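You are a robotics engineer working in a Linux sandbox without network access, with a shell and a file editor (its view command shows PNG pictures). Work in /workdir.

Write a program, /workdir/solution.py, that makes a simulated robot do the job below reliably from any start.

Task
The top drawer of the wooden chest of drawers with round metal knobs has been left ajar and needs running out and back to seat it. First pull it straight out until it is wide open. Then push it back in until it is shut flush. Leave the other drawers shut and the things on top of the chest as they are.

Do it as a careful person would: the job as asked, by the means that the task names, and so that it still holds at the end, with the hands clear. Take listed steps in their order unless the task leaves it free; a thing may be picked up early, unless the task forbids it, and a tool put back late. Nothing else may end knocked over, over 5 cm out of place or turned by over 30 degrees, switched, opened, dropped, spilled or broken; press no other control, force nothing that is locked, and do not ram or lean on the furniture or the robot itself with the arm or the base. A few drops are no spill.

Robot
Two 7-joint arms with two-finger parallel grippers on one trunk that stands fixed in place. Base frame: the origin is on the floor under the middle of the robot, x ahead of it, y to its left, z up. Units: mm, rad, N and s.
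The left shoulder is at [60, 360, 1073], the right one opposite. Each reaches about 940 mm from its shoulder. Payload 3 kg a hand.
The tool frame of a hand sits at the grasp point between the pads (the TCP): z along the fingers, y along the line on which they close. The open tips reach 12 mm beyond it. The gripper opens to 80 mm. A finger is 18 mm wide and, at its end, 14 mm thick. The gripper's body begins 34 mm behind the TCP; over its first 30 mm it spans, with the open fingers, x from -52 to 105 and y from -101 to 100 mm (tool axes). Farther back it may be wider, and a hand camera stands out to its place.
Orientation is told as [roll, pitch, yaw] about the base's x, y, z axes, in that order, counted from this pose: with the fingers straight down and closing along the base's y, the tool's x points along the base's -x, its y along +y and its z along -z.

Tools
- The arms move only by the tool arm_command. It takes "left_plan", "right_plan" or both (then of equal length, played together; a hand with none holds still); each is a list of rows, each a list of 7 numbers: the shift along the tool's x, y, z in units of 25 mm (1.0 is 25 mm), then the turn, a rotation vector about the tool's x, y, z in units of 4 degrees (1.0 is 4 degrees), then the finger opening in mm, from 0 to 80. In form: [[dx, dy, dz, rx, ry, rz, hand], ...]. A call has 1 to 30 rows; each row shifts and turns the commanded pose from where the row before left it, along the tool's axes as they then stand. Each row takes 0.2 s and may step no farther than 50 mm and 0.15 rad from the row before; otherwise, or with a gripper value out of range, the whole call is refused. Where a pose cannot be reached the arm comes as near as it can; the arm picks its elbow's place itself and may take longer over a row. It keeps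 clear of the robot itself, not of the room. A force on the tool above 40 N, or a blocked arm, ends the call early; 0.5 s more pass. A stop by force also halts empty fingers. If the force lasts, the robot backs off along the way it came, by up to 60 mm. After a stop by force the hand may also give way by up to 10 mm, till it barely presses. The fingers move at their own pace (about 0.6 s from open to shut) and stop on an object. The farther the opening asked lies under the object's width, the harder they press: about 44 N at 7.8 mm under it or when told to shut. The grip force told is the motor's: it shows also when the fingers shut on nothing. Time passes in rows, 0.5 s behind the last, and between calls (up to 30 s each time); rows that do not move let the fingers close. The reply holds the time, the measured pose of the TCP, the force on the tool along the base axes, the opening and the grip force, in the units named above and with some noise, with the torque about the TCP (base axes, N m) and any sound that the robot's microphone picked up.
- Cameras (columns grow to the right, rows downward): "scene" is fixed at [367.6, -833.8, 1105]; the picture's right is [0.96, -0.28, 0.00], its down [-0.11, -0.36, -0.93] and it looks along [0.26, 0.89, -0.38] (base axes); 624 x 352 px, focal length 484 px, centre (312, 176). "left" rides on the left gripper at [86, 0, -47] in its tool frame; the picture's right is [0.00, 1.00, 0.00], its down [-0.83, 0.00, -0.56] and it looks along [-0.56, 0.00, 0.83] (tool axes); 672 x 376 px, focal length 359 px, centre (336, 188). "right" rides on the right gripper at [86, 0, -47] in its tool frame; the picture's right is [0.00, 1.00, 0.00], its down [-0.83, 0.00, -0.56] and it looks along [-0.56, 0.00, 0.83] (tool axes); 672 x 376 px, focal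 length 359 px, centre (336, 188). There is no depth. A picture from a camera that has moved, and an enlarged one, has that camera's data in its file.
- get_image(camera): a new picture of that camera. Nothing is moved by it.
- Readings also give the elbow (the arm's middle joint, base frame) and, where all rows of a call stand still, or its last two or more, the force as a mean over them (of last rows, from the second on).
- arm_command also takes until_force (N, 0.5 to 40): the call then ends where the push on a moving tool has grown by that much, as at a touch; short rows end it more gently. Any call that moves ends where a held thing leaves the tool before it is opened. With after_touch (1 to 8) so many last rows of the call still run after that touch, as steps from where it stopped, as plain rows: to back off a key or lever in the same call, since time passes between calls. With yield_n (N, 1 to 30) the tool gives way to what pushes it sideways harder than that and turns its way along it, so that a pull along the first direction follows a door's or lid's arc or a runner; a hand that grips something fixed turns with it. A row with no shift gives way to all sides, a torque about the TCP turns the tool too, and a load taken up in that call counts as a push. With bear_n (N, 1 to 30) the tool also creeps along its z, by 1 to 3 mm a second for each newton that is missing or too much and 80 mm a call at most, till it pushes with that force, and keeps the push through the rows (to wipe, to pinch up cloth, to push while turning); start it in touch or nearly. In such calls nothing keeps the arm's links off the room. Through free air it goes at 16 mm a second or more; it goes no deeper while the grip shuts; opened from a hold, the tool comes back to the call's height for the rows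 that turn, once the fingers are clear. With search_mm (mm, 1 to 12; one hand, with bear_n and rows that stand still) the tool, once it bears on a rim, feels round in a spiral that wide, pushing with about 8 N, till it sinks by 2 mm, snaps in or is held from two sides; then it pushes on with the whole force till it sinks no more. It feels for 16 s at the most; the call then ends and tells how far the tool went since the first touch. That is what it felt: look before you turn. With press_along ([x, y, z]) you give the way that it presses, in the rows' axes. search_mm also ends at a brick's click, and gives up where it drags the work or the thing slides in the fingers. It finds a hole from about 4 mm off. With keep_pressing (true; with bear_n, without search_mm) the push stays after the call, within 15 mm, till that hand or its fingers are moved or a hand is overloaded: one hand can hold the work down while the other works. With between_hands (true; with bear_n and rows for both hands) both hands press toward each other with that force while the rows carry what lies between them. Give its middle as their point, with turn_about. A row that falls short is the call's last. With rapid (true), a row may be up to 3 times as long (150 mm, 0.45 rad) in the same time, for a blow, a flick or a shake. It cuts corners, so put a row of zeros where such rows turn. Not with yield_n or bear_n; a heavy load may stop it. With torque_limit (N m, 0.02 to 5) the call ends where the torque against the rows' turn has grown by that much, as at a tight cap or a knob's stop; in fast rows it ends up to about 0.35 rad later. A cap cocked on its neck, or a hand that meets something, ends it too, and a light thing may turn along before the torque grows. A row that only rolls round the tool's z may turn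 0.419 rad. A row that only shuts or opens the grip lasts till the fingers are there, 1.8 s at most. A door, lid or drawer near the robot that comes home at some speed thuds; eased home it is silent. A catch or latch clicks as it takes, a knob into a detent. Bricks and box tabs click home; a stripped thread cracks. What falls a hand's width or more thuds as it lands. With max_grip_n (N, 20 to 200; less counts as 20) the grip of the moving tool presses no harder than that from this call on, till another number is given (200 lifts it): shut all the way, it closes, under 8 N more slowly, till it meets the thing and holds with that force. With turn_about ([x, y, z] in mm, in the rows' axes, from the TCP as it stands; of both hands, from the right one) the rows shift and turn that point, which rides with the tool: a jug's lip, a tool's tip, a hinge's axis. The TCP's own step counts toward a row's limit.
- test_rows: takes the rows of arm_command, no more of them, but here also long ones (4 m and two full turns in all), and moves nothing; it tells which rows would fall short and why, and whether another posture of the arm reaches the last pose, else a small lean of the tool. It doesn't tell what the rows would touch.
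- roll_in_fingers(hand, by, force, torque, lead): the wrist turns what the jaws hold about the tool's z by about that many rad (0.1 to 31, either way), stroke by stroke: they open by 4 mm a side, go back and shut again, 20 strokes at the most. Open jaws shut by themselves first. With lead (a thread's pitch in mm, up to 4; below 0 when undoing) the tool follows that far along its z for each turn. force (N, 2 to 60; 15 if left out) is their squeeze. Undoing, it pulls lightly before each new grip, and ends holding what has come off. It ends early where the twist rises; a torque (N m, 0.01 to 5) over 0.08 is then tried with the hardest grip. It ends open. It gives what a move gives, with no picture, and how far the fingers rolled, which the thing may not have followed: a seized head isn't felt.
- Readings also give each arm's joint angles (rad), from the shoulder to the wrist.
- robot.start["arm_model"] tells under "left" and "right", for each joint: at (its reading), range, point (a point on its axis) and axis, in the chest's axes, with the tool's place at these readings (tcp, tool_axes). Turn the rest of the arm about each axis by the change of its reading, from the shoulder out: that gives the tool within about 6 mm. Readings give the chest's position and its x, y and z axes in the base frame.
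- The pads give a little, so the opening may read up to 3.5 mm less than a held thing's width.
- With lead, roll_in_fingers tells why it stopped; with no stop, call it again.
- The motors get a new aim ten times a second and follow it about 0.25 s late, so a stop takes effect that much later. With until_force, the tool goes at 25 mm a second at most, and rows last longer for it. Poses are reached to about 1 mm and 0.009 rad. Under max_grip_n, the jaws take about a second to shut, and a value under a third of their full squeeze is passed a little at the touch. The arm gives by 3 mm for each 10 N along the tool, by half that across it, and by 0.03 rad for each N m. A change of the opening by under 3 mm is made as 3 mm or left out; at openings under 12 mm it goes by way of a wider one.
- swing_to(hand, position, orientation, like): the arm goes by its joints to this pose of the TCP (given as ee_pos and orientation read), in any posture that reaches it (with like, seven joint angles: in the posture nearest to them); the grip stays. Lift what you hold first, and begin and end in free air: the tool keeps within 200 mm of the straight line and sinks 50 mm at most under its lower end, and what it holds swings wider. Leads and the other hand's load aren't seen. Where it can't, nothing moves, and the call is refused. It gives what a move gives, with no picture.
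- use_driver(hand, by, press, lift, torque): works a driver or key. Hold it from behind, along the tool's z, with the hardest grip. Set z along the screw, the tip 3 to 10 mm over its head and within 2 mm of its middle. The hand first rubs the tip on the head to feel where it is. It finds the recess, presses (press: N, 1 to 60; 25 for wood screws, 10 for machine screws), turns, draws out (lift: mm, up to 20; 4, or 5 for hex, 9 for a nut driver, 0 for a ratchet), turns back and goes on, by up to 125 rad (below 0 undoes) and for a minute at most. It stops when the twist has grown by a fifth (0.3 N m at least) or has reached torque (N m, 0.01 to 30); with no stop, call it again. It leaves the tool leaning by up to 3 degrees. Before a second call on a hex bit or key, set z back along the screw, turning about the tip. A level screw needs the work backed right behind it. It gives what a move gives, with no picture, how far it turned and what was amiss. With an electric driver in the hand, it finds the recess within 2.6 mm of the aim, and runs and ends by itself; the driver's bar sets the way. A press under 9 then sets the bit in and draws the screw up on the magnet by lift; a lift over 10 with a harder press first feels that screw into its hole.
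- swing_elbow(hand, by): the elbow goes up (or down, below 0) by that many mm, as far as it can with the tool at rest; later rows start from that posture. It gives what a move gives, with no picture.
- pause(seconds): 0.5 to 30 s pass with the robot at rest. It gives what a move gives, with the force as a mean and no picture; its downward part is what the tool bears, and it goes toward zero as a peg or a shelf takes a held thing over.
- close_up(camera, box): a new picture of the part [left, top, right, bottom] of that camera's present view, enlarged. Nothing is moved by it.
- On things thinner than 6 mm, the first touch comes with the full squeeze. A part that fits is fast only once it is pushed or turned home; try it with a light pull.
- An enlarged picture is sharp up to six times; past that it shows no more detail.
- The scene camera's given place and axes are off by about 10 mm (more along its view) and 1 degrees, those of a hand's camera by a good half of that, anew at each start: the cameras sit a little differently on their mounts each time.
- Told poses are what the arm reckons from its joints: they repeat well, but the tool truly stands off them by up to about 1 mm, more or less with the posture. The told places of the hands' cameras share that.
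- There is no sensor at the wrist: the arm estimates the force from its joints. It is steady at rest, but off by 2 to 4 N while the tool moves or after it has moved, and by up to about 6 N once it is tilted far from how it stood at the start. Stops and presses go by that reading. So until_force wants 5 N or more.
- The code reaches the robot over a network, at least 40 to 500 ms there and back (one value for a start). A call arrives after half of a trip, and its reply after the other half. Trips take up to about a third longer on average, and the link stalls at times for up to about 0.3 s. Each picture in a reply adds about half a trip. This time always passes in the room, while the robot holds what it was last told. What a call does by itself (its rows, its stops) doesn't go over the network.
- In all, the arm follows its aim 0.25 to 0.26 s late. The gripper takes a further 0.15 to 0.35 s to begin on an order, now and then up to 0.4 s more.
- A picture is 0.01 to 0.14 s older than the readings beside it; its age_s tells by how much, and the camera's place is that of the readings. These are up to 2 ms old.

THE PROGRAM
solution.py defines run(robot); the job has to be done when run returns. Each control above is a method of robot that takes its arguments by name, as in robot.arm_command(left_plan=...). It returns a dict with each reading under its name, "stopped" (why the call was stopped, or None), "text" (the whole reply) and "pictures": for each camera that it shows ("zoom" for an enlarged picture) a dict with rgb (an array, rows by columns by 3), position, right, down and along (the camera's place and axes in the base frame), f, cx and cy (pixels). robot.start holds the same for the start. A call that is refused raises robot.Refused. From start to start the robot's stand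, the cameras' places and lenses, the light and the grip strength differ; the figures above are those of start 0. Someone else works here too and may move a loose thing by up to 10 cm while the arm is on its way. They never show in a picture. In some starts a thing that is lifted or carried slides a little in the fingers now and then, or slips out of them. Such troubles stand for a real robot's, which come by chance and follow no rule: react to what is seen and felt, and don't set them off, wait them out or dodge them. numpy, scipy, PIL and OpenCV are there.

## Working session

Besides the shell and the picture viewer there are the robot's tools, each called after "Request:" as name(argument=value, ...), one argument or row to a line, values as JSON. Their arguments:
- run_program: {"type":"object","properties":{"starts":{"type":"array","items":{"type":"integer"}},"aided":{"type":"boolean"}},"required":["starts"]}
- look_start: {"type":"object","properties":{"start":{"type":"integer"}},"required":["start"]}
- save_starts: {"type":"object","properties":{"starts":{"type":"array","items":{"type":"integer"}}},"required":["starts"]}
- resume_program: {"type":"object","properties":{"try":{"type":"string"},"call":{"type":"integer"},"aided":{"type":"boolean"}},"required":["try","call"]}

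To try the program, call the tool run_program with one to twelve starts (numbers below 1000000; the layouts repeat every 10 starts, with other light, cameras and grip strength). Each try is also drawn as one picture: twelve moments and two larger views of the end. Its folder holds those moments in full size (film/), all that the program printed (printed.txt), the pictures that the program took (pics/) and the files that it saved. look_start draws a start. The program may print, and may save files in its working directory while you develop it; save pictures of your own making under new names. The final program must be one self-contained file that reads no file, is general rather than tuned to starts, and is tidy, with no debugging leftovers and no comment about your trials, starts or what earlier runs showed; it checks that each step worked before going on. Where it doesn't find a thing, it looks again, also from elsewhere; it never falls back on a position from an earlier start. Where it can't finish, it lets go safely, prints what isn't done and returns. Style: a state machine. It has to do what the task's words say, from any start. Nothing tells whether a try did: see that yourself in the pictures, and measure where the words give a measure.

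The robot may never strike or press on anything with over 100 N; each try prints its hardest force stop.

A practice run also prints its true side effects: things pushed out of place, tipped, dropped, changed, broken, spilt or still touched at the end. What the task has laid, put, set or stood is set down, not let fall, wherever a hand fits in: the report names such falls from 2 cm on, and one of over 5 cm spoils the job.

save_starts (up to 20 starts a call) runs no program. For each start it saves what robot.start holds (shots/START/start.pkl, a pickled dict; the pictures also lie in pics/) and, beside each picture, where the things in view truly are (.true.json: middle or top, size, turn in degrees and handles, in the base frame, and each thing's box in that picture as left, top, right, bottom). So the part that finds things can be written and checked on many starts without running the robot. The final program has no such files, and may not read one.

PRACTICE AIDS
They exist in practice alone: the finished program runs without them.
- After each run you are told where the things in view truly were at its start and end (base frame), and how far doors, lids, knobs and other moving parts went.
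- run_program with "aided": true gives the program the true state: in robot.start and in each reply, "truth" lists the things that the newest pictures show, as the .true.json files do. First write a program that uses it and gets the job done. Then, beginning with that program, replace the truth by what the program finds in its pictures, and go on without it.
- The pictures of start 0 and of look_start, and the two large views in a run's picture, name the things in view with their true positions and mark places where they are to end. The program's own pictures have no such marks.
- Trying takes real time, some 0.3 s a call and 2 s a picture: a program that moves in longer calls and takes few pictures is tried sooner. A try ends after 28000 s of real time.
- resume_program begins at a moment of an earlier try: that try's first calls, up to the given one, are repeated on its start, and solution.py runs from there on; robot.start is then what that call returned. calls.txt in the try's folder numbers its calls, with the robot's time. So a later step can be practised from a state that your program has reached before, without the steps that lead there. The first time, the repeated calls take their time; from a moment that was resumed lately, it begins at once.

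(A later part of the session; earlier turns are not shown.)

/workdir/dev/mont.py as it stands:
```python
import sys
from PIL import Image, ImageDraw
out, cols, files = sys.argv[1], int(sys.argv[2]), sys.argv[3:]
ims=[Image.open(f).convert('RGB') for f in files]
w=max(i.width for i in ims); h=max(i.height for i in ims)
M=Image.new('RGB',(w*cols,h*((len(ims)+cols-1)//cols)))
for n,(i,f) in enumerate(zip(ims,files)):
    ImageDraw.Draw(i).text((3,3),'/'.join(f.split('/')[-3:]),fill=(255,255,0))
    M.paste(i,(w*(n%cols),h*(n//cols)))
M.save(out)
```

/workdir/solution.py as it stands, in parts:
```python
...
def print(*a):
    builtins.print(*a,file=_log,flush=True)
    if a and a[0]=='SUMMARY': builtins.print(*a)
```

```bash
cd /workdir; cat runs/008_start22/log.txt | cut -c1-260; cat runs/008_start25/log.txt | cut -c1-260
```

```text
both [469.8, 229.7, 960.0] [470.1, -229.8, 960.0] None
both [450.4, 450.2, 950.1] [450.4, -450.0, 949.7] None
CHOSEN right [696. -97. 698.]
SWING [1.71, 0.387, -1.161, 2.299, 0.119, 0.559, 0.482] [546.6, -96.7, 938.2] [113.9, -201.1, 1353.1] None 9.9
go right [640.41 -97.   840.51] -> [639.1, -96.5, 839.6] [0.003, -0.169, -0.001] F [-1.0, 0.6, -1.7] w 80.0 None t 12.0
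    q [1.03, 0.651, -0.593, 1.977, 0.546, 0.515, 0.098]
go right [628.38 -59.47 838.07] -> [629.4, -60.1, 838.6] [-0.506, 0.021, 1.103] F [-1.8, 1.6, 0.1] w 80.0 None t 16.8
    q [1.264, 0.738, -0.738, 2.028, -0.01, 0.335, -0.382]
go right [597.01 -47.5  783.73] -> [597.1, -47.1, 783.3] [-0.909, 0.124, 1.201] F [0.1, 0.6, -1.1] w 80.0 None t 20.2
    q [1.672, 1.197, -1.005, 2.101, -0.072, 0.136, -0.058]
go right [597.01 -47.5  783.73] -> [597.0, -46.7, 783.9] [-0.489, -0.799, 0.178] F [-1.3, 3.2, -1.3] w 80.0 None t 25.4
    q [1.761, 1.342, -1.021, 2.073, 0.555, 0.175, 0.759]
go right [582.86 -89.93 710.25] -> [582.5, -90.1, 709.9] [-0.691, -0.663, 0.469] F [-0.1, 1.5, 1.6] w 80.0 None t 28.4
    q [1.689, 1.428, -0.897, 2.101, 0.485, 0.016, 0.653]
go right [635.9  -91.7  707.19] -> [636.7, -91.8, 707.3] [-0.681, -0.656, 0.46] F [-0.2, 2.1, -0.8] w 80.0 None t 31.1
    q [1.543, 1.457, -0.913, 1.946, 0.447, 0.04, 0.616]
TEST every row is in reach
go right [656. -97. 698.] -> [655.8, -97.2, 697.5] [-0.681, -0.656, 0.461] F [-1.6, 2.1, -0.8] w 80.0 None t 33.9
go right [696. -97. 698.] -> [695.4, -97.4, 698.5] [-0.689, -0.663, 0.466] F [-1.1, 0.7, 1.8] w 80.0 None t 36.3
GRIP now 50.0 slip 0.8 grip 44.1 q [1.391, 1.532, -0.937, 1.747, 0.415, 0.079, 0.607] []
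go right [681.2 -96.8 698.1] -> [686.0, -96.5, 698.0] [-0.691, -0.665, 0.473] F [13.5, 5.8, -0.5] w 34.2 None t 41.4
    now 59.0 slip 1.0 grip 44.1 q [1.417, 1.525, -0.934, 1.782, 0.421, 0.063, 0.613] []
go right [666.  -96.5 698. ] -> [665.8, -96.6, 697.9] [-0.691, -0.665, 0.471] F [12.8, 3.3, -1.5] w 34.2 None t 43.8
    now 78.9 slip 1.3 grip 44.2 q [1.468, 1.508, -0.923, 1.85, 0.431, 0.044, 0.621] []
go right [689.8 -96.6 697.9] -> [681.9, -96.8, 698.1] [-0.691, -0.658, 0.468] F [-15.6, 2.0, 1.4] w 34.2 None t 47.7
    now 63.2 slip 0.9 grip 43.9 q [1.424, 1.518, -0.93, 1.792, 0.417, 0.07, 0.613] []
go right [701.9 -96.8 698.1] -> [701.9, -96.8, 697.9] [-0.693, -0.656, 0.47] F [-14.2, 1.7, 0.3] w 34.2 None t 50.1
    now 43.0 slip 1.1 grip 43.6 q [1.374, 1.536, -0.941, 1.719, 0.403, 0.093, 0.607] []
go right [771.9 -96.8 697.9] -> [710.4, -96.8, 697.9] [-0.693, -0.658, 0.471] F [0.3, 2.0, 0.2] w 34.2 stopped in row 5 (right hand): the force on the tool changed by as much as was asked; the commanded pose now lies on the row's line, as far along as the tool
    now 34.8 slip 0.8 grip 44.0 q [1.353, 1.545, -0.946, 1.689, 0.398, 0.101, 0.606] []
go right [716.4 -96.8 697.9] -> [710.7, -96.8, 697.9] [-0.691, -0.658, 0.47] F [-16.1, 1.7, 0.4] w 34.2 None t 53.3
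    now 34.7 slip 0.6 grip 44.3 q [1.351, 1.545, -0.944, 1.688, 0.398, 0.099, 0.606] []
go right [712.7 -96.8 697.9] -> [713.4, -96.7, 697.7] [-0.691, -0.658, 0.47] F [-17.1, -0.2, 0.7] w 34.2 None t 54.5
    now 32.7 slip -0.1 grip 44.2 q [1.344, 1.546, -0.946, 1.679, 0.396, 0.103, 0.606] []
go right [715.4 -96.7 697.7] -> [714.5, -97.1, 697.8] [-0.691, -0.658, 0.47] F [-16.6, 0.4, 0.7] w 34.2 None t 55.6
    now 31.7 slip -0.2 grip 44.4 q [1.34, 1.548, -0.946, 1.674, 0.396, 0.105, 0.604] []
OPEN now 31.7 slip -0.4 grip 0.0 q [1.34, 1.548, -0.946, 1.674, 0.396, 0.105, 0.606] []
go right [706. -97. 698.] -> [710.7, -96.6, 698.8] [-0.684, -0.665, 0.455] F [0.8, 0.1, -0.5] w 80.0 None t 58.5
go right [632.86 -89.93 710.25] -> [632.1, -90.5, 710.2] [-0.682, -0.665, 0.464] F [0.3, 2.5, -1.3] w 80.0 None t 60.0
go right [657.39 -97.   855.  ] -> [658.8, -97.1, 854.8] [-0.004, -0.166, 0.005] F [0.1, 2.3, 0.7] w 80.0 None t 64.1
SUMMARY grip 44.1 bias 2.8 pull -12.8 push 14.2 press [16.1 17.1 16.6]
both [469.7, 230.3, 959.8] [470.2, -230.3, 960.0] None
both [449.7, 450.9, 950.6] [449.2, -450.5, 950.5] None
CHOSEN right [696. -97. 698.]
SWING [1.707, 0.387, -1.159, 2.297, 0.127, 0.562, 0.475] [546.5, -97.1, 937.9] [115.0, -201.0, 1352.9] None 11.8
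go right [640.41 -97.   840.51] -> [639.5, -96.1, 841.1] [-0.001, -0.18, 0.005] F [1.1, -1.3, 1.6] w 80.1 None t 14.3
    q [1.038, 0.651, -0.599, 1.981, 0.541, 0.504, 0.096]
go right [628.38 -59.47 838.07] -> [628.8, -59.6, 838.5] [-0.499, 0.024, 1.103] F [1.2, -2.9, 1.0] w 80.1 None t 19.7
    q [1.26, 0.737, -0.735, 2.026, -0.007, 0.342, -0.389]
go right [597.01 -47.5  783.73] -> [597.8, -47.9, 783.0] [-0.91, 0.12, 1.198] F [1.5, -3.7, 3.8] w 80.1 None t 23.7
    q [1.669, 1.197, -1.005, 2.1, -0.068, 0.136, -0.058]
go right [597.01 -47.5  783.73] -> [597.0, -47.6, 783.7] [-0.485, -0.803, 0.173] F [0.4, -2.4, 1.9] w 80.1 None t 29.4
    q [1.761, 1.342, -1.019, 2.075, 0.555, 0.171, 0.763]
go right [582.86 -89.93 710.25] -> [582.2, -89.7, 710.5] [-0.691, -0.658, 0.47] F [0.2, -2.8, 2.8] w 80.1 None t 33.0
    q [1.689, 1.422, -0.899, 2.101, 0.48, 0.021, 0.649]
go right [635.9  -91.7  707.19] -> [635.5, -91.5, 706.9] [-0.689, -0.656, 0.466] F [-1.0, -3.0, 2.5] w 80.1 None t 36.4
    q [1.55, 1.463, -0.916, 1.948, 0.447, 0.045, 0.621]
TEST every row is in reach
go right [656. -97. 698.] -> [656.7, -97.3, 697.8] [-0.683, -0.658, 0.459] F [1.0, -3.9, 2.9] w 80.1 None t 40.0
go right [696. -97. 698.] -> [696.3, -97.1, 698.6] [-0.683, -0.658, 0.459] F [1.6, -3.0, 3.9] w 80.1 None t 42.5
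GRIP now 50.0 slip -0.1 grip 24.0 q [1.384, 1.524, -0.932, 1.744, 0.412, 0.082, 0.604] []
go right [682.1 -96.7 698.4] -> [687.4, -96.7, 698.4] [-0.684, -0.665, 0.466] F [20.1, 2.3, 2.5] w 34.3 None t 48.0
    now 58.3 slip 0.3 grip 24.2 q [1.41, 1.52, -0.93, 1.778, 0.419, 0.063, 0.611] []
go right [667.4 -96.7 698.4] -> [666.4, -96.6, 698.5] [-0.684, -0.665, 0.466] F [17.7, 0.7, 2.9] w 34.1 None t 50.5
    now 78.5 slip 1.1 grip 24.3 q [1.463, 1.503, -0.92, 1.848, 0.431, 0.044, 0.62] []
go right [690.4 -96.6 698.5] -> [680.9, -96.6, 698.4] [-0.686, -0.656, 0.463] F [-16.7, -6.1, 5.0] w 34.1 None t 54.6
    now 64.8 slip 0.3 grip 24.0 q [1.424, 1.511, -0.927, 1.796, 0.417, 0.068, 0.611] []
go right [700.9 -96.6 698.4] -> [701.4, -96.8, 698.2] [-0.686, -0.656, 0.464] F [-18.2, -3.8, 4.9] w 34.1 None t 57.1
    now 44.7 slip -0.1 grip 24.2 q [1.372, 1.531, -0.937, 1.723, 0.403, 0.091, 0.606] []
go right [771.4 -96.8 698.2] -> [748.0, -96.9, 698.3] [-0.688, -0.66, 0.466] F [1.9, -0.6, 2.2] w 34.1 stopped in row 20 (right hand): the force on the tool changed by as much as was asked; the commanded pose now lies on the row's line, as far along as the too
    now 0.0 slip -2.0 grip 24.0 q [1.25, 1.58, -0.963, 1.539, 0.374, 0.15, 0.602] ['heard: click']
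go right [754.  -96.9 698.3] -> [748.1, -96.9, 698.2] [-0.686, -0.658, 0.463] F [-17.8, -3.9, 5.7] w 34.1 None t 63.8
    now -0.0 slip -2.1 grip 23.9 q [1.246, 1.578, -0.962, 1.536, 0.374, 0.154, 0.6] []
go right [750.1 -96.9 698.2] -> [749.1, -96.9, 698.0] [-0.686, -0.656, 0.462] F [-20.3, -4.5, 4.5] w 34.3 None t 65.1
    now -0.0 slip -3.1 grip 24.8 q [1.243, 1.578, -0.962, 1.531, 0.372, 0.157, 0.6] []
go right [751.1 -96.9 698. ] -> [750.5, -96.8, 698.0] [-0.686, -0.654, 0.462] F [0.2, -1.9, 2.5] w 34.1 stopped in row 2 (right hand): the force on the tool passed its limit at 40 N (the readings are from after the stop); the commanded pose is now the measured
    now 0.0 slip -4.5 grip 23.5 q [1.241, 1.578, -0.963, 1.525, 0.37, 0.159, 0.6] []
OPEN now 0.0 slip -4.5 grip 0.0 q [1.241, 1.58, -0.963, 1.525, 0.37, 0.161, 0.6] []
go right [706. -97. 698.] -> [706.3, -96.7, 698.2] [-0.684, -0.658, 0.466] F [1.2, -3.5, 1.9] w 80.1 None t 69.8
go right [632.86 -89.93 710.25] -> [633.1, -90.4, 710.0] [-0.684, -0.656, 0.464] F [0.6, -3.4, 0.9] w 80.1 None t 71.4
go right [657.39 -97.   855.  ] -> [657.2, -98.0, 854.8] [0.003, -0.176, -0.006] F [0.7, 0.3, -0.3] w 80.1 None t 76.1
SUMMARY grip 24.0 bias -0.7 pull -17.7 push 18.2 press [17.8 20.3 -0.2]
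```

```bash
cd /workdir; python3 dev/mont.py /tmp/m.png 3 runs/008_start22/pics/0{00_scene,02_left,03_right,06_left,07_right,09_right,13_right,17_right,20_right,24_right,27_right,31_right,37_right,54_right,58_right}.png
```

```text
(no output)
```

View /tmp/m.png

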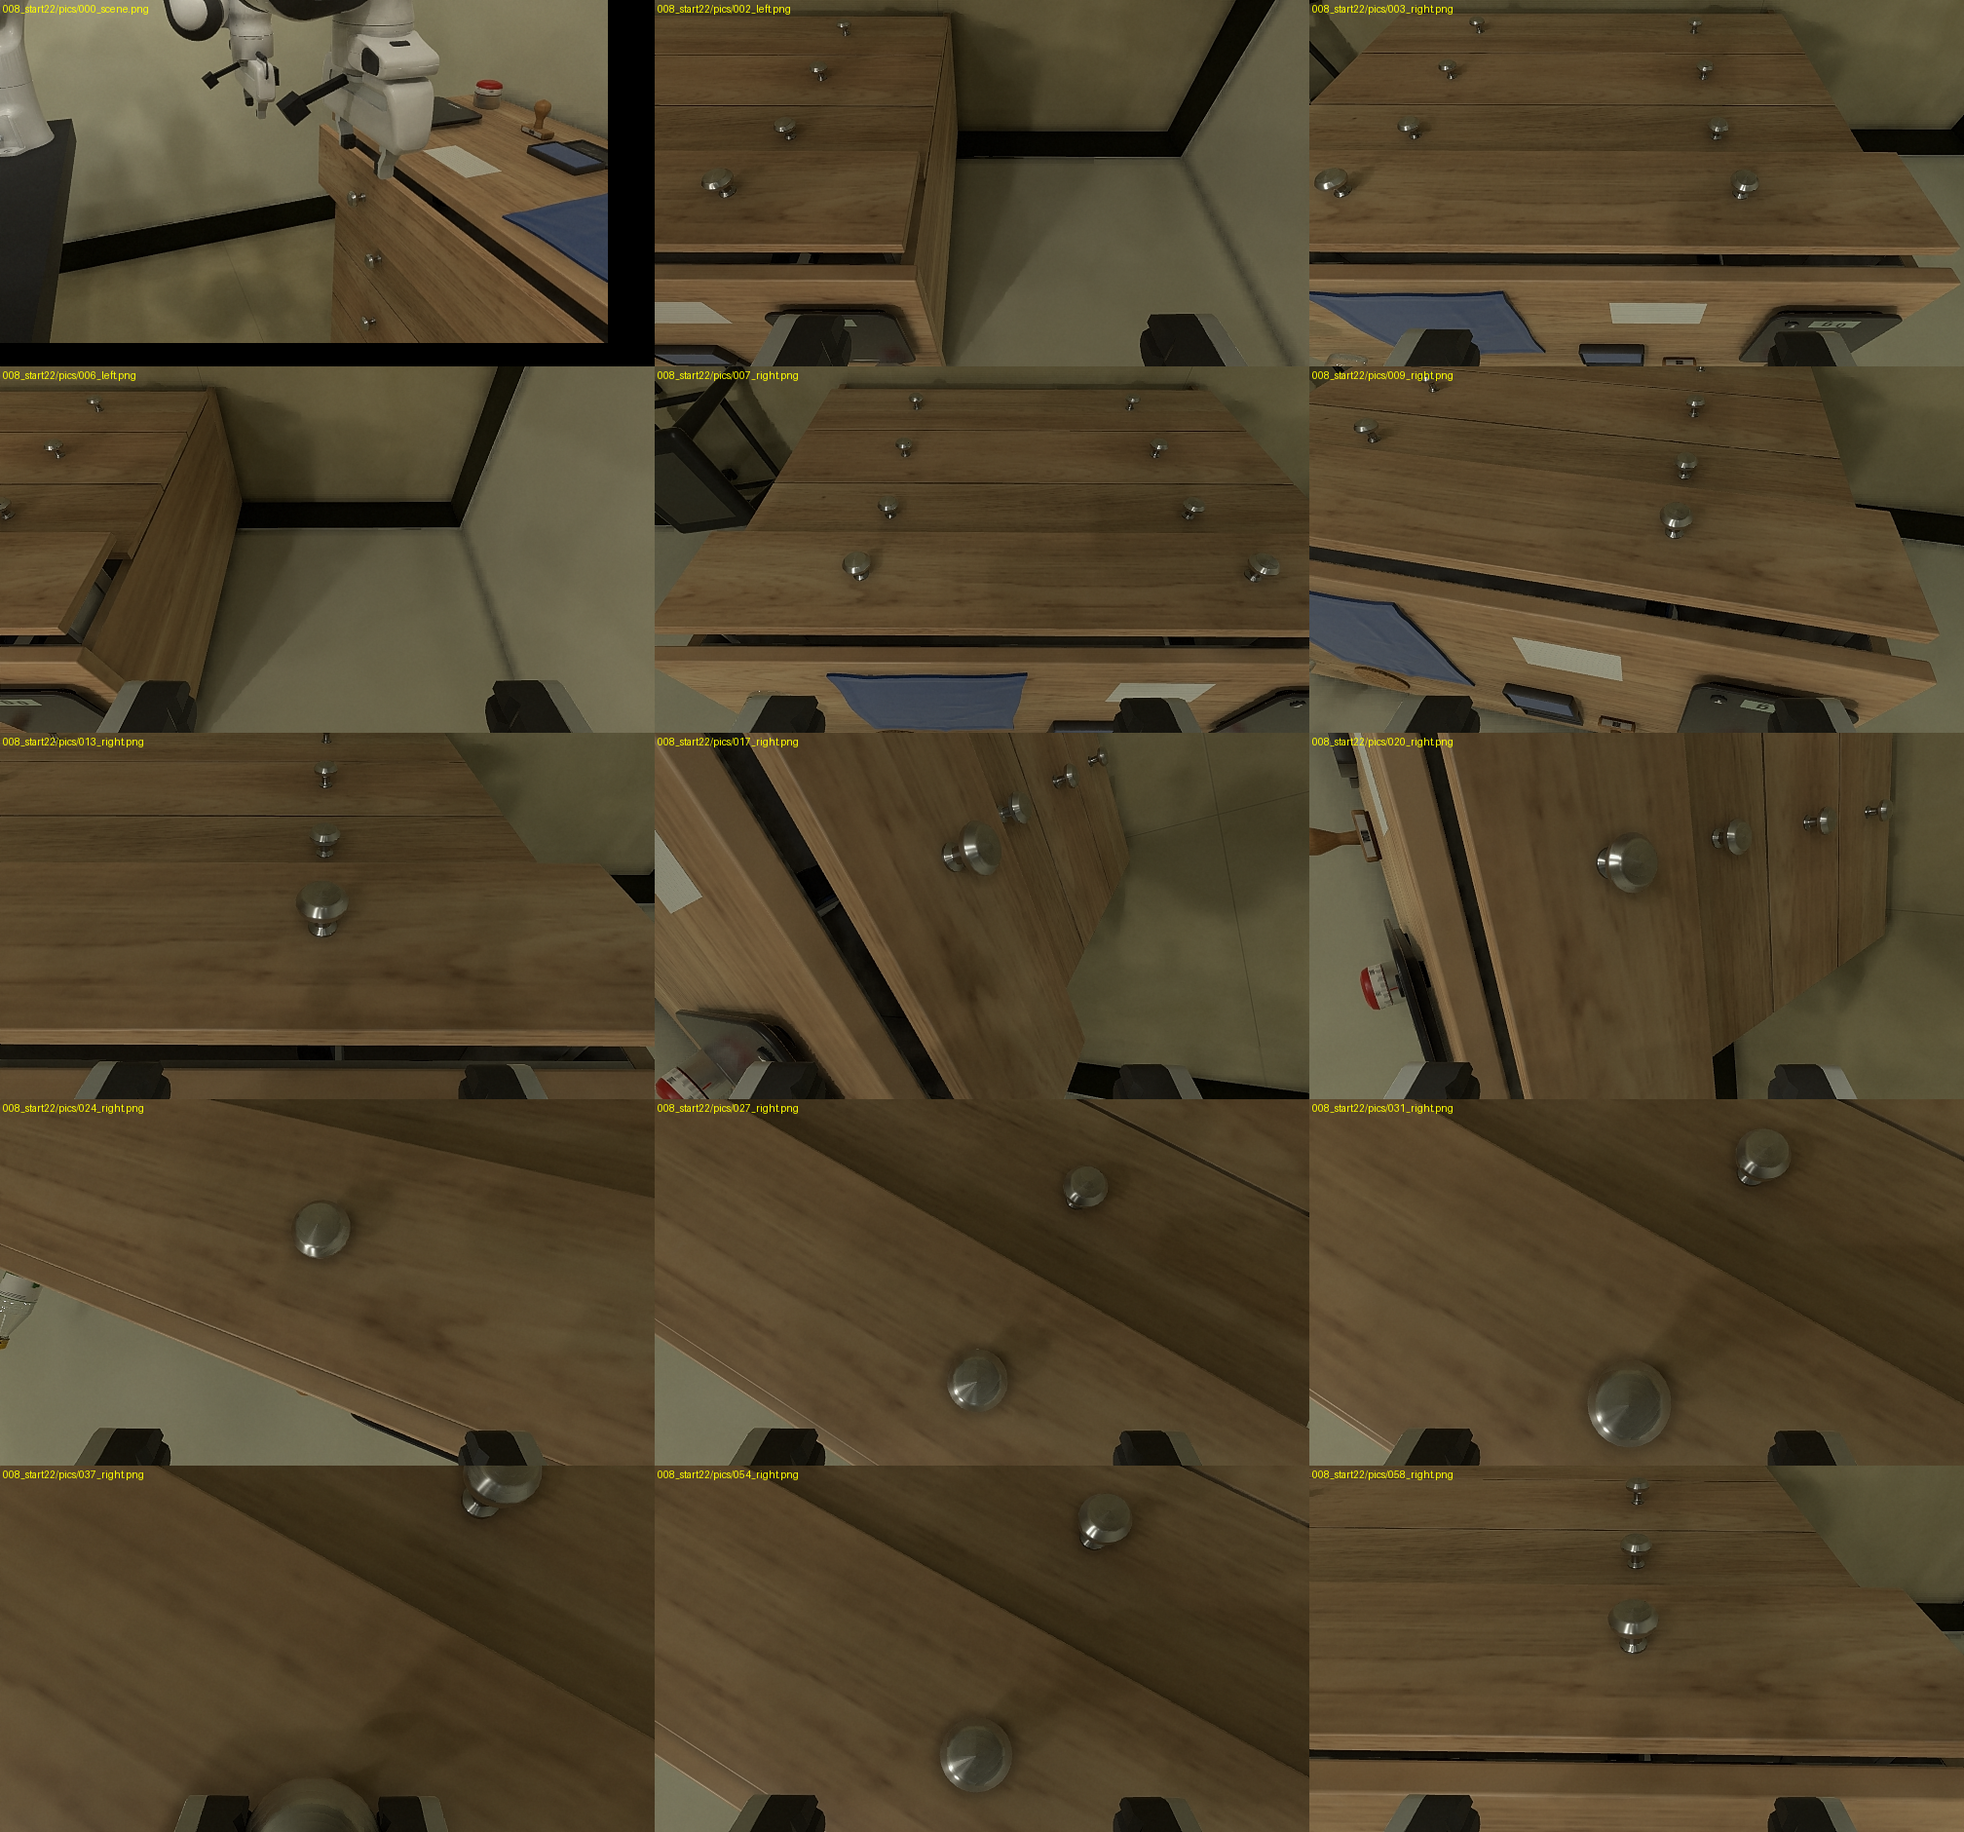

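```bash
cd /workdir; for d in runs/006_start4 runs/007_start4 runs/008_start24; do echo == $d; ls $d; (cat $d/log.txt 2>/dev/null || cat $d/printed.txt) | cut -c1-230 | head -60; done; python3 -c "
import pickle,numpy as np
S=pickle.load(open('shots/0/start.pkl','rb'))
print(S.keys())
for h in ('left','right'):
    for k,v in S['arm_model'][h].items(): print(h,k,np.round(v,2).tolist())
"
```

```text
== runs/006_start4
calls.txt
film
film.png
pics
printed.txt
solution.py
both [469.7, 229.4, 960.0] [470.0, -229.7, 960.1] None
both [450.1, 450.4, 950.7] [450.3, -450.1, 950.4] None
TEST left [596. 459. 698.] 40 every row is in reach
TEST left [596. 459. 698.] 45 every row is in reach
TEST left [596. 459. 698.] 50 every row is in reach
TEST left [954. 101. 698.] 40 left hand would fall short: row 2, 3, 4, 5, 6, 7, 8, 9, 10, 11, 12, 13, 14, 15, 16, 17, 18, 19, 20, 21, 22, 23, 24, 25, 26, 27, 28, 29, 30 (row 2: the arm is stretched; short by 81.0 mm and 0.105 rad;
TEST left [954. 101. 698.] 45 left hand would fall short: row 2, 3, 4, 5, 6, 7, 8, 9, 10, 11, 12, 13, 14, 15, 16, 17, 18, 19, 20, 21, 22, 23, 24, 25, 26, 27, 28, 29, 30 (row 2: the arm is stretched; short by 81.0 mm and 0.105 rad;
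TEST left [954. 101. 698.] 50 left hand would fall short: row 2, 3, 4, 5, 6, 7, 8, 9, 10, 11, 12, 13, 14, 15, 16, 17, 18, 19, 20, 21, 22, 23, 24, 25, 26, 27, 28, 29, 30 (row 2: the arm is stretched; short by 81.0 mm and 0.105 rad;
TEST right [596. 459. 698.] 40 right hand would fall short: row 2, 3, 4, 5, 6, 7, 8, 9, 10, 11, 12, 13, 14, 15, 30 (row 2: the arm is stretched; short by 82.0 mm and 0.087 rad; another posture of the arm reaches the last pose)
TEST right [596. 459. 698.] 45 right hand would fall short: row 2, 3, 4, 5, 6, 7, 8, 9, 10, 11, 12, 13, 14, 15, 28, 29, 30 (row 2: the arm is stretched; short by 82.0 mm and 0.087 rad; another posture of the arm reaches the last p
TEST right [596. 459. 698.] 50 right hand would fall short: row 2, 3, 4, 5, 6, 7, 8, 9, 10, 11, 12, 13, 14, 15, 26, 27, 28, 29, 30 (row 2: the arm is stretched; short by 82.0 mm and 0.087 rad; another posture of the arm reaches th
TEST right [954. 101. 698.] 40 right hand would fall short: row 2, 3, 4, 5, 6, 7, 8, 9, 10, 11, 12, 13, 14, 15, 16 (row 2: the arm is stretched; short by 110.0 mm and 0.122 rad; another posture of the arm reaches the last pose)
TEST right [954. 101. 698.] 45 right hand would fall short: row 2, 3, 4, 5, 6, 7, 8, 9, 10, 11, 12, 13, 14, 15, 16 (row 2: the arm is stretched; short by 110.0 mm and 0.122 rad; another posture of the arm reaches the last pose)
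TEST right [954. 101. 698.] 50 right hand would fall short: row 2, 3, 4, 5, 6, 7, 8, 9, 10, 11, 12, 13, 14, 15, 16 (row 2: the arm is stretched; short by 110.0 mm and 0.122 rad; another posture of the arm reaches the last pose)
CHOSEN left [596. 459. 698.]
go left [556.69 419.69 840.51] -> [557.1, 420.3, 839.9] [0.006, -0.175, 0.793] F [-0.4, 0.7, 1.1] w 80.0 None t 15.3
go left [564.49 391.42 804.49] -> [563.6, 391.2, 805.6] [0.424, -0.454, 0.333] F [2.3, 1.1, 0.2] w 80.0 None t 19.4
go left [564.49 391.42 804.49] -> [564.4, 391.6, 804.3] [-0.43, -0.448, 1.93] F [1.1, 0.7, 1.1] w 80.0 None t 25.4
go left [528.42 427.49 804.49] -> [529.3, 426.4, 805.6] [0.422, -0.449, -0.356] F [1.1, 0.5, 1.1] w 80.0 None t 32.5
go left [528.42 427.49 804.49] -> [529.2, 427.4, 806.7] [0.295, -0.539, -0.094] F [0.6, 0.3, 0.7] w 80.0 None t 36.0
go left [516.   379.   712.14] -> [528.7, 425.8, 804.8] [0.295, -0.539, -0.079] F [0.8, 0.1, 1.4] w 80.0 None t 39.0
go left [553.5  416.5  708.61] -> [529.9, 425.9, 802.9] [0.286, -0.543, -0.049] F [0.7, 0.6, 1.5] w 80.0 None t 42.1
go left [567.72 430.72 698.  ] -> [531.8, 425.3, 800.3] [0.283, -0.555, -0.03] F [0.6, 0.5, 1.6] w 80.0 None t 45.2
go left [597.41 460.41 698.  ] -> [534.4, 426.6, 797.2] [0.286, -0.564, -0.005] F [1.1, 0.8, 1.2] w 80.0 None t 46.2
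GRIP now 50.0 slip 66.3 grip 20.9 q [0.668, 0.653, -0.684, 2.674, -0.016, -0.572, 0.291] []
go left [520.76 412.27 797.4 ] -> [523.4, 413.8, 798.7] [0.286, -0.562, -0.005] F [1.7, 1.2, 0.4] w 0.0 None t 51.6
    now 50.0 slip 83.3 grip 21.3 q [0.724, 0.641, -0.689, 2.71, 0.028, -0.579, 0.29] []
go left [462.7  348.71 798.7 ] -> [518.5, 408.1, 800.1] [0.286, -0.562, -0.005] F [1.8, 0.2, -0.3] w 0.0 None t 53.1
    now 50.0 slip 90.8 grip 21.1 q [0.726, 0.621, -0.663, 2.726, 0.08, -0.579, 0.251] []
go left [457.8  343.01 800.1 ] -> [512.8, 402.0, 801.4] [0.286, -0.562, -0.005] F [0.9, 0.2, 0.4] w 0.0 None t 54.6
    now 50.0 slip 99.1 grip 20.9 q [0.756, 0.613, -0.667, 2.745, 0.105, -0.581, 0.25] []
go left [452.1  336.91 801.4 ] -> [505.5, 392.8, 802.7] [0.286, -0.562, -0.005] F [0.8, -0.9, -0.2] w 0.0 None t 56.3
    now 50.0 slip 110.8 grip 21.6 q [0.826, 0.616, -0.705, 2.768, 0.098, -0.581, 0.293] []
go left [444.8  327.71 802.7 ] -> [445.2, 327.4, 802.5] [0.286, -0.564, -0.005] F [1.2, 0.0, 0.3] w 0.0 None t 63.2
    now 50.0 slip 199.7 grip 20.8 q [1.154, 0.592, -0.703, 2.908, 0.333, -0.571, 0.365] []
go left [384.5  262.31 802.5 ] -> [385.6, 262.7, 801.1] [0.286, -0.562, -0.005] F [0.3, 0.3, 1.0] w 0.0 None t 70.0
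    now 50.0 slip 287.6 grip 21.1 q [1.534, 0.572, -0.66, 2.967, 0.681, -0.457, 0.407] []
go left [324.9  197.61 801.1 ] -> [326.9, 197.4, 800.5] [0.286, -0.562, -0.003] F [0.4, 0.8, 0.6] w 0.0 None t 76.9
    now 50.0 slip 375.3 grip 21.6 q [2.157, 0.675, -0.799, 2.927, 1.107, -0.129, 0.414] []
go left [325.49 195.99 800.5 ] -> [324.7, 196.4, 800.1] [0.286, -0.562, -0.005] F [0.1, 0.7, 0.8] w 0.0 None t 78.4
    now 50.0 slip 377.5 grip 21.0 q [2.175, 0.681, -0.806, 2.929, 1.11, -0.12, 0.417] []
go left [323.29 194.99 800.1 ] -> [323.5, 194.8, 800.3] [0.286, -0.562, -0.005] F [0.2, 0.9, 1.0] w 0.0 None t 79.9
    now 50.0 slip 379.5 grip 21.1 q [2.194, 0.688, -0.813, 2.927, 1.115, -0.106, 0.422] []
go left [322.09 193.39 800.3 ] -> [322.3, 193.1, 800.1] [0.286, -0.562, -0.005] F [0.3, 1.2, 0.7] w 0.0 None t 81.4
    now 50.0 slip 381.6 grip 21.6 q [2.217, 0.696, -0.824, 2.925, 1.119, -0.091, 0.429] []
go left [342.76 215.04 800.1 ] -> [342.2, 215.3, 800.1] [0.286, -0.562, -0.005] F [1.3, 1.1, -0.2] w 0.0 None t 86.5
    now 50.0 slip 351.8 grip 20.7 q [1.934, 0.613, -0.712, 2.943, 1.009, -0.264, 0.391] []
go left [402.9  280.39 800.1 ] -> [401.3, 280.8, 801.0] [0.286, -0.562, -0.005] F [1.6, 0.3, 0.7] w 0.0 None t 93.4
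    now 50.0 slip 263.7 grip 20.7 q [1.401, 0.571, -0.651, 2.958, 0.59, -0.51, 0.386] []
go left [462.   345.89 801.  ] -> [461.1, 346.0, 801.6] [0.286, -0.562, -0.005] F [2.7, 1.3, 1.2] w 0.0 None t 100.3
    now 50.0 slip 175.3 grip 21.2 q [1.038, 0.593, -0.686, 2.875, 0.281, -0.588, 0.323] []
go left [521.8  411.09 801.6 ] -> [460.9, 345.9, 801.7] [0.286, -0.562, -0.005] F [2.5, 1.2, 1.2] w 0.0 None t 101.4
    now 50.0 slip 175.5 grip 21.0 q [1.038, 0.593, -0.686, 2.875, 0.283, -0.588, 0.323] []
go left [521.6  410.99 801.7 ] -> [460.9, 345.9, 801.7] [0.286, -0.562, -0.005] F [2.6, 1.3, 1.1] w 0.0 None t 102.5
    now 50.0 slip 175.5 grip 21.0 q [1.038, 0.593, -0.686, 2.875, 0.283, -0.588, 0.323] []
go left [521.6  410.99 801.7 ] -> [460.9, 345.9, 801.7] [0.286, -0.562, -0.005] F [2.6, 1.3, 1.2] w 0.0 None t 103.6
    now 50.0 slip 175.5 grip 21.2 q [1.038, 0.593, -0.686, 2.875, 0.283, -0.588, 0.323] []
go left [521.6  410.99 801.7 ] -> [460.9, 345.9, 801.7] [0.286, -0.562, -0.005] F [2.5, 1.4, 1.2] w 0.0 None t 104.7
    now 50.0 slip 175.5 grip 21.1 q [1.038, 0.593, -0.686, 2.875, 0.283, -0.588, 0.323] []
go left [462.31 347.31 801.7 ] -> [463.1, 347.2, 801.8] [0.286, -0.562, -0.005] F [2.1, 1.3, 0.7] w 0.0 None t 106.2
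== runs/007_start4
calls.txt
film
film.png
pics
printed.txt
solution.py
both [469.6, 229.1, 959.4] [469.5, -229.8, 959.7] None
both [450.3, 450.2, 950.6] [450.9, -450.0, 951.1] None
TEST left [596. 459. 698.] -309 every row is in reach
TEST left [954. 101. 698.] -815 left hand would fall short: row 2, 3, 4, 5, 6, 7, 8, 9, 10, 11, 12, 13, 14, 15, 16, 17, 18, 19, 20, 21, 22, 23, 24, 25, 26, 27, 28, 29, 30 (row 2: the arm is stretched; short by 85.0 mm and 0.105 ra
TEST right [596. 459. 698.] 200 right hand would fall short: row 2, 3, 4, 5, 6, 7, 8, 9, 10, 11, 12, 13, 14, 15, 16, 17, 18, 19, 20, 21, 22, 23, 24, 25, 26, 27, 28, 29, 30 (row 2: the arm is stretched; short by 93.0 mm and 0.087 r
TEST right [954. 101. 698.] -306 right hand would fall short: row 2, 3, 4, 5, 6, 7, 8, 9, 10, 11, 12, 13, 14, 15, 16, 17 (row 2: the arm is stretched; short by 121.0 mm and 0.122 rad; another posture of the arm reaches the last po
CHOSEN left [596. 459. 698.]
go left [556.69 419.69 840.51] -> [556.9, 420.5, 839.6] [0.004, -0.173, 0.787] F [0.3, 1.2, 1.4] w 80.0 None t 12.1
    q [-0.398, 0.279, 0.236, 2.454, -0.555, 0.321, 1.131]
go left [574.72 384.65 838.07] -> [575.3, 384.0, 838.2] [0.506, 0.021, -0.313] F [0.9, 0.9, 1.0] w 80.0 None t 17.4
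    q [-0.237, 0.342, 0.265, 2.318, -1.093, 0.66, 0.634]
go left [561.   354.   783.73] -> [560.7, 354.5, 784.1] [0.904, 0.129, -0.423] F [1.8, 0.9, 0.7] w 80.0 None t 21.3
    q [0.03, 0.538, 0.209, 2.258, -1.45, 1.021, 0.974]
go left [521.   374.   710.25] -> [521.4, 371.4, 710.8] [0.683, -0.665, 0.325] F [1.4, 0.7, -0.4] w 80.0 None t 27.6
    q [-0.843, 1.182, 0.983, 2.313, -2.063, 1.716, 2.07]
go left [557.25 412.75 707.19] -> [557.2, 414.1, 706.8] [0.681, -0.658, 0.325] F [2.7, 0.8, 0.6] w 80.0 None t 31.6
    q [-0.892, 1.173, 0.951, 2.234, -2.115, 1.628, 1.972]
go left [567.72 430.72 698.  ] -> [567.6, 431.5, 697.7] [0.693, -0.656, 0.316] F [2.0, 0.4, -0.4] w 80.0 None t 35.0
go left [597.41 460.41 698.  ] -> [598.2, 460.0, 697.8] [0.68, -0.656, 0.325] F [1.3, 0.0, 0.1] w 80.0 None t 37.5
GRIP now 50.0 slip -1.9 grip 27.2 q [-0.913, 1.19, 0.908, 2.11, -2.166, 1.534, 1.878] []
go left [587.9 450.  698.2] -> [592.5, 454.6, 698.2] [0.684, -0.661, 0.321] F [13.6, 9.0, 0.4] w 34.2 None t 42.9
    now 57.3 slip -1.7 grip 27.1 q [-0.906, 1.183, 0.906, 2.126, -2.162, 1.545, 1.897] []
go left [540.17 402.27 698.2 ] -> [541.3, 403.2, 698.2] [0.684, -0.661, 0.321] F [14.0, 7.3, -0.4] w 34.2 None t 49.8
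    now 129.7 slip -1.6 grip 27.3 q [-0.874, 1.185, 0.939, 2.262, -2.119, 1.655, 2.018] []
go left [488.97 350.87 698.2 ] -> [489.9, 352.0, 698.6] [0.684, -0.661, 0.321] F [12.7, 7.1, -0.2] w 34.2 None t 56.7
    now 202.2 slip -1.5 grip 26.9 q [-0.925, 1.381, 1.042, 2.379, -2.189, 1.916, 2.063] []
go left [437.57 299.67 698.6 ] -> [438.8, 301.1, 698.4] [0.684, -0.661, 0.321] F [15.0, 6.2, -0.2] w 34.2 None t 63.6
    now 274.1 slip -1.3 grip 26.6 q [-0.962, 1.674, 1.094, 2.466, -2.334, 2.227, 2.063] []
go left [386.47 248.77 698.4 ] -> [428.7, 290.7, 698.3] [0.684, -0.661, 0.319] F [15.4, 6.8, -0.3] w 34.2 None t 66.1
    now 288.4 slip -1.1 grip 27.0 q [-0.955, 1.719, 1.094, 2.477, -2.351, 2.276, 2.07] []
go left [376.37 238.37 698.3 ] -> [426.3, 288.7, 698.4] [0.686, -0.665, 0.314] F [16.5, 4.3, -4.0] w 34.2 None t 67.6
    now 291.4 slip -1.0 grip 26.9 q [-0.948, 1.721, 1.093, 2.48, -2.351, 2.279, 2.077] []
go left [373.97 236.37 698.4 ] -> [424.2, 286.2, 698.5] [0.686, -0.66, 0.311] F [16.5, 4.5, -4.1] w 34.2 None t 69.1
    now 294.4 slip -0.7 grip 26.8 q [-0.944, 1.723, 1.094, 2.484, -2.347, 2.281, 2.077] []
go left [371.87 233.87 698.5 ] -> [422.4, 284.5, 698.2] [0.686, -0.654, 0.309] F [17.8, 3.6, -7.5] w 34.2 None t 70.6
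    now 296.9 slip -0.8 grip 27.0 q [-0.941, 1.724, 1.094, 2.485, -2.342, 2.281, 2.079] []
go left [370.07 232.17 698.2 ] -> [420.2, 282.4, 698.4] [0.684, -0.65, 0.302] F [16.9, 2.9, -10.7] w 34.3 None t 72.1
    now 299.9 slip -0.7 grip 26.7 q [-0.939, 1.723, 1.094, 2.491, -2.339, 2.281, 2.079] []
go left [367.87 230.07 698.4 ] -> [418.0, 280.3, 698.4] [0.684, -0.65, 0.302] F [18.4, 2.4, -10.5] w 34.3 None t 73.5
    now 303.1 slip -0.9 grip 27.0 q [-0.934, 1.728, 1.094, 2.491, -2.335, 2.286, 2.084] []
go left [365.67 227.97 698.4 ] -> [416.0, 278.0, 698.3] [0.683, -0.646, 0.295] F [18.6, 1.5, -11.2] w 34.4 None t 75.0
    now 306.0 slip -0.7 grip 27.3 q [-0.93, 1.728, 1.093, 2.496, -2.334, 2.285, 2.084] []
go left [363.67 225.67 698.3 ] -> [413.7, 275.8, 698.5] [0.681, -0.64, 0.288] F [19.1, 0.4, -14.8] w 34.5 None t 76.5
    now 308.8 slip -0.4 grip 27.3 q [-0.927, 1.728, 1.093, 2.499, -2.332, 2.283, 2.084] []
go left [361.37 223.47 698.5 ] -> [411.9, 274.2, 698.5] [0.679, -0.635, 0.281] F [19.3, 0.7, -15.0] w 34.6 None t 78.0
    now 311.2 slip -0.3 grip 27.4 q [-0.925, 1.726, 1.093, 2.505, -2.33, 2.281, 2.08] []
go left [407.66 269.96 698.5 ] -> [409.3, 271.3, 698.7] [0.677, -0.63, 0.274] F [21.4, -0.7, -19.2] w 34.7 None t 79.7
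    now 314.7 slip 0.0 grip 27.6 q [-0.922, 1.726, 1.093, 2.51, -2.327, 2.279, 2.08] []
go left [407.89 269.89 698.7 ] -> [409.2, 271.3, 698.7] [0.677, -0.63, 0.274] F [21.3, -0.8, -19.2] w 34.7 None t 80.8
    now 314.8 slip 0.0 grip 27.1 q [-0.922, 1.726, 1.093, 2.51, -2.327, 2.279, 2.08] []
go left [407.79 269.89 698.7 ] -> [408.5, 270.5, 698.5] [0.677, -0.63, 0.274] F [21.4, -0.7, -18.9] w 34.7 None t 82.3
    now 315.8 slip 0.1 grip 27.2 q [-0.92, 1.728, 1.093, 2.51, -2.327, 2.283, 2.082] []
go left [407.09 269.09 698.5 ] -> [407.7, 269.8, 698.5] [0.675, -0.625, 0.267] F [21.7, -1.5, -19.1] w 34.8 None t 83.8
    now 317.0 slip -0.1 grip 26.8 q [-0.92, 1.726, 1.091, 2.513, -2.327, 2.278, 2.077] []
go left [414.77 276.87 698.5 ] -> [407.6, 269.7, 698.5] [0.677, -0.618, 0.267] F [9.4, -11.6, -20.1] w 34.8 None t 86.3
    now 317.0 slip 0.1 grip 27.1 q [-0.918, 1.723, 1.093, 2.512, -2.318, 2.274, 2.075] []
go left [417.5 279.6 698.5] -> [414.0, 276.1, 698.6] [0.675, -0.607, 0.257] F [-1.6, -17.8, -19.5] w 34.9 None t 89.2
    now 308.2 slip -0.2 grip 27.0 q [-0.923, 1.676, 1.093, 2.51, -2.295, 2.22, 2.061] []
go left [466.33 328.43 698.6 ] -> [464.8, 326.4, 698.7] [0.672, -0.606, 0.257] F [-1.2, -16.2, -15.7] w 35.0 None t 96.1
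    now 236.9 slip -0.4 grip 27.1 q [-1.002, 1.534, 1.08, 2.459, -2.304, 2.037, 1.957] []
== runs/008_start24
calls.txt
film
film.png
log.txt
pics
printed.txt
solution.py
both [469.8, 230.6, 959.9] [470.2, -230.0, 959.6] None
both [450.2, 450.3, 950.7] [449.2, -450.0, 950.8] None
CHOSEN left [596. 459. 698.]
SWING [2.164, 0.291, -2.037, 2.642, -0.096, 0.602, 0.955] [489.9, 353.2, 938.5] [90.1, 273.1, 1385.8] None 10.8
go left [556.69 419.69 840.51] -> [556.1, 418.9, 840.2] [0.002, -0.17, 0.783] F [-0.1, 0.9, 0.7] w 80.0 None t 12.5
    q [2.033, -0.469, -2.224, 2.396, -1.044, 0.531, 1.452]
go left [574.72 384.65 838.07] -> [575.5, 385.0, 837.9] [0.504, 0.018, -0.307] F [0.5, -1.9, 1.6] w 80.0 None t 16.6
    q [2.286, -0.527, -2.234, 2.292, -1.344, 0.913, 0.742]
go left [561.   354.   783.73] -> [561.0, 353.8, 783.4] [0.908, 0.122, -0.429] F [-0.2, -0.6, 0.3] w 80.0 None t 19.3
    q [2.525, -0.785, -2.265, 2.264, -1.728, 1.421, 0.977]
go left [561.   354.   783.73] -> [560.6, 354.1, 784.0] [0.485, -0.799, 0.621] F [-0.5, -2.0, 0.9] w 80.0 None t 23.9
    q [2.128, -1.468, -1.855, 2.307, -2.204, 2.047, 2.068]
go left [521.   374.   710.25] -> [520.5, 374.0, 709.2] [0.693, -0.658, 0.314] F [0.5, -1.3, 0.5] w 80.0 None t 26.1
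    q [2.128, -1.449, -2.051, 2.342, -2.281, 1.948, 1.925]
go left [557.25 412.75 707.19] -> [557.0, 413.2, 707.7] [0.684, -0.656, 0.321] F [-1.2, -1.1, -0.4] w 80.0 None t 28.2
    q [2.086, -1.421, -2.065, 2.26, -2.314, 1.841, 1.84]
TEST left hand would fall short: row 14, 15, 16, 17, 18, 19, 20, 21, 22, 23, 24 (row 14: joint 2, 7 at its end (1 is at the shoulder); short by 21.0 mm and 0.0 rad; another posture of the arm reaches the l
go left [567.72 430.72 698.  ] -> [567.7, 430.8, 697.8] [0.684, -0.665, 0.33] F [-0.4, -1.8, 0.8] w 80.0 None t 30.2
go left [596. 459. 698.] -> [596.6, 458.8, 698.0] [0.684, -0.66, 0.323] F [-1.4, -2.0, 1.7] w 80.0 None t 32.3
GRIP now 50.0 slip 0.1 grip 41.4 q [2.059, -1.424, -2.091, 2.143, -2.37, 1.733, 1.747] []
go left [586.4 448.7 698. ] -> [590.7, 453.2, 698.3] [0.689, -0.663, 0.316] F [12.9, 3.8, 1.3] w 34.2 None t 36.1
    now 57.6 slip 0.2 grip 41.2 q [2.065, -1.422, -2.093, 2.161, -2.368, 1.751, 1.765] []
go left [576.56 439.06 698.3 ] -> [576.6, 438.7, 698.3] [0.689, -0.665, 0.314] F [12.6, 6.0, -0.4] w 34.2 None t 38.3
    now 77.4 slip 0.7 grip 41.3 q [2.072, -1.421, -2.091, 2.201, -2.358, 1.784, 1.799] []
go left [593.57 455.67 698.3 ] -> [584.7, 447.1, 698.4] [0.688, -0.656, 0.321] F [-14.5, -8.3, 2.7] w 34.2 None t 42.3
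    now 66.0 slip 0.4 grip 41.6 q [2.07, -1.419, -2.091, 2.173, -2.351, 1.759, 1.777] []
go left [598.84 461.24 698.4 ] -> [598.5, 460.9, 698.2] [0.688, -0.654, 0.321] F [-14.3, -9.3, 3.2] w 34.2 None t 44.4
    now 46.3 slip 0.6 grip 40.9 q [2.066, -1.417, -2.094, 2.131, -2.358, 1.726, 1.745] []
go left [648.  510.4 698.2] -> [631.3, 493.7, 698.2] [0.688, -0.654, 0.321] F [0.0, -1.7, 2.1] w 34.2 stopped in row 20 (left hand): the force on the tool changed by as much as was asked; the commanded pose now lies on the row's l
    now 0.0 slip 0.5 grip 41.3 q [2.066, -1.421, -2.1, 2.023, -2.37, 1.649, 1.672] ['heard: click']
go left [635.54 497.94 698.2 ] -> [631.3, 493.7, 698.2] [0.688, -0.653, 0.323] F [-17.1, -6.8, 5.7] w 34.0 None t 50.5
    now -0.0 slip 0.5 grip 41.0 q [2.068, -1.422, -2.1, 2.019, -2.368, 1.648, 1.67] []
go left [632.71 495.11 698.2 ] -> [631.3, 493.8, 698.1] [0.689, -0.651, 0.321] F [-20.3, -10.1, 6.2] w 34.2 None t 51.9
    now -0.0 slip 0.4 grip 40.8 q [2.068, -1.421, -2.1, 2.019, -2.367, 1.648, 1.67] []
go left [632.71 495.21 698.1 ] -> [631.3, 493.8, 698.1] [0.689, -0.651, 0.321] F [-26.9, -11.5, 8.0] w 34.0 None t 53.0
    now -0.0 slip 0.4 grip 41.2 q [2.068, -1.421, -2.1, 2.019, -2.367, 1.646, 1.67] []
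go left [632.71 495.21 698.1 ] -> [631.5, 493.9, 698.1] [0.689, -0.65, 0.319] F [-31.5, -13.7, 8.8] w 34.2 None t 54.2
    now -0.0 slip 0.2 grip 41.3 q [2.068, -1.421, -2.101, 2.018, -2.367, 1.644, 1.667] []
go left [632.91 495.31 698.1 ] -> [632.1, 494.3, 698.3] [0.691, -0.649, 0.318] F [-32.7, -16.0, 9.0] w 34.2 None t 55.4
    now -0.0 slip -0.5 grip 40.7 q [2.07, -1.421, -2.101, 2.016, -2.367, 1.644, 1.665] []
go left [633.51 495.71 698.3 ] -> [632.6, 494.8, 698.3] [0.691, -0.649, 0.319] F [-4.3, -1.6, 4.7] w 34.0 stopped in row 3 (left hand): the force on the tool passed its limit at 40 N (the readings are from after the stop); the com
    now -0.0 slip -1.2 grip 41.4 q [2.07, -1.421, -2.1, 2.016, -2.367, 1.646, 1.665] []
OPEN now 0.0 slip -1.2 grip 0.0 q [2.07, -1.421, -2.1, 2.016, -2.365, 1.646, 1.667] []
go left [603.07 466.07 698.  ] -> [603.6, 466.9, 698.1] [0.691, -0.66, 0.32] F [-1.1, -1.1, 1.0] w 80.0 None t 59.3
go left [556.36 409.36 710.25] -> [556.3, 409.6, 709.6] [0.679, -0.662, 0.326] F [1.0, -1.3, 1.0] w 80.0 None t 60.5
go left [568.7 431.7 855. ] -> [568.9, 430.7, 856.2] [-0.002, -0.169, 0.782] F [0.1, -1.1, -0.4] w 80.0 None t 63.8
SUMMARY grip 41.4 bias 1.9 pull -13.2 push 16.7 press [16.9  21.5  27.15 31.96 34.44  4.17]
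dict_keys(['stopped', 'text', 'time_s', 'left_ee_pos', 'left_orientation', 'left_force', 'left_ft_torque', 'left_grip_width', 'left_gripper_force', 'left_joint angles', 'left_elbow', 'right_ee_pos', 'right_orientation', 'right_force', 'right_ft_torque', 'right_grip_width', 'right_gripper_force', 'right_joint angles', 'right_elbow', 'chest position', 'chest axes', 'pictures', 'arm_model'])
left at [0.19, 0.44, 0.06, 2.09, -0.05, 0.62, 0.28]
left range [[-2.86, 2.86], [-1.73, 1.73], [-2.86, 2.86], [0.1, 3.04], [-2.86, 2.86], [-0.58, 3.12], [-3.65, 2.08]]
left point [[60.0, 360.0, 0.0], [60.0, 360.0, 0.0], [191.4, 335.0, 286.3], [263.8, 316.1, 251.4], [543.4, 239.4, -13.5], [543.4, 239.4, -13.5], [628.0, 215.0, -120.4]]
left axis [[0.0, 0.0, -1.0], [0.19, 0.98, 0.0], [-0.42, 0.08, -0.91], [0.24, 0.97, -0.03], [-0.56, 0.16, 0.81], [0.28, 0.96, 0.0], [-0.0, 0.0, 1.0]]Traceback (most recent call last):
  File "<string>", line 6, in <module>
    for k,v in S['arm_model'][h].items(): print(h,k,np.round(v,2).tolist())
                                                    ~~~~~~~~^^^^^
    return _wrapfunc(a, 'round', decimals=decimals, out=out)
    return _wrapit(obj, method, *args, **kwds)
    result = getattr(arr, method)(*args, **kwds)
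numpy._core._exceptions._UFuncOutputCastingError: Cannot cast ufunc 'multiply' output from dtype('float64') to dtype('bool') with casting rule 'same_kind'
```

```bash
cd /workdir; cat > dev/feat.py <<'EOF'
import numpy as np, cv2, glob, sys
from PIL import Image
def warmth(rgb):
    f=cv2.GaussianBlur(rgb.astype(np.float32),(0,0),1.0)+4
    return np.log(f[...,0]/f[...,1]), np.log(f[...,0]/f[...,2])
files=sys.argv[1:]
rows=[]
for f in files:
    rgb=np.array(Image.open(f).convert('RGB'))
    a,b=warmth(rgb)
    A=np.clip((a+.15)/.65*255,0,255).astype(np.uint8); B=np.clip((b+.1)/1.2*255,0,255).astype(np.uint8)
    rows.append(np.hstack([rgb,np.dstack([A]*3),np.dstack([B]*3)]))
Image.fromarray(np.vstack(rows)).save('/tmp/m.png')
EOF
python3 dev/feat.py runs/008_start20/pics/003_right.png runs/008_start21/pics/002_left.png runs/008_start24/pics/002_left.png runs/008_start25/pics/013_right.png runs/008_start27/pics/027_left.png
```

```text
Traceback (most recent call last):
  File "/workdir/dev/feat.py", line 9, in <module>
    rgb=np.array(Image.open(f).convert('RGB'))
                 ~~~~~~~~~~^^^
FileNotFoundError: [Errno 2] No such file or directory: 'runs/008_start27/pics/027_left.png'
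```

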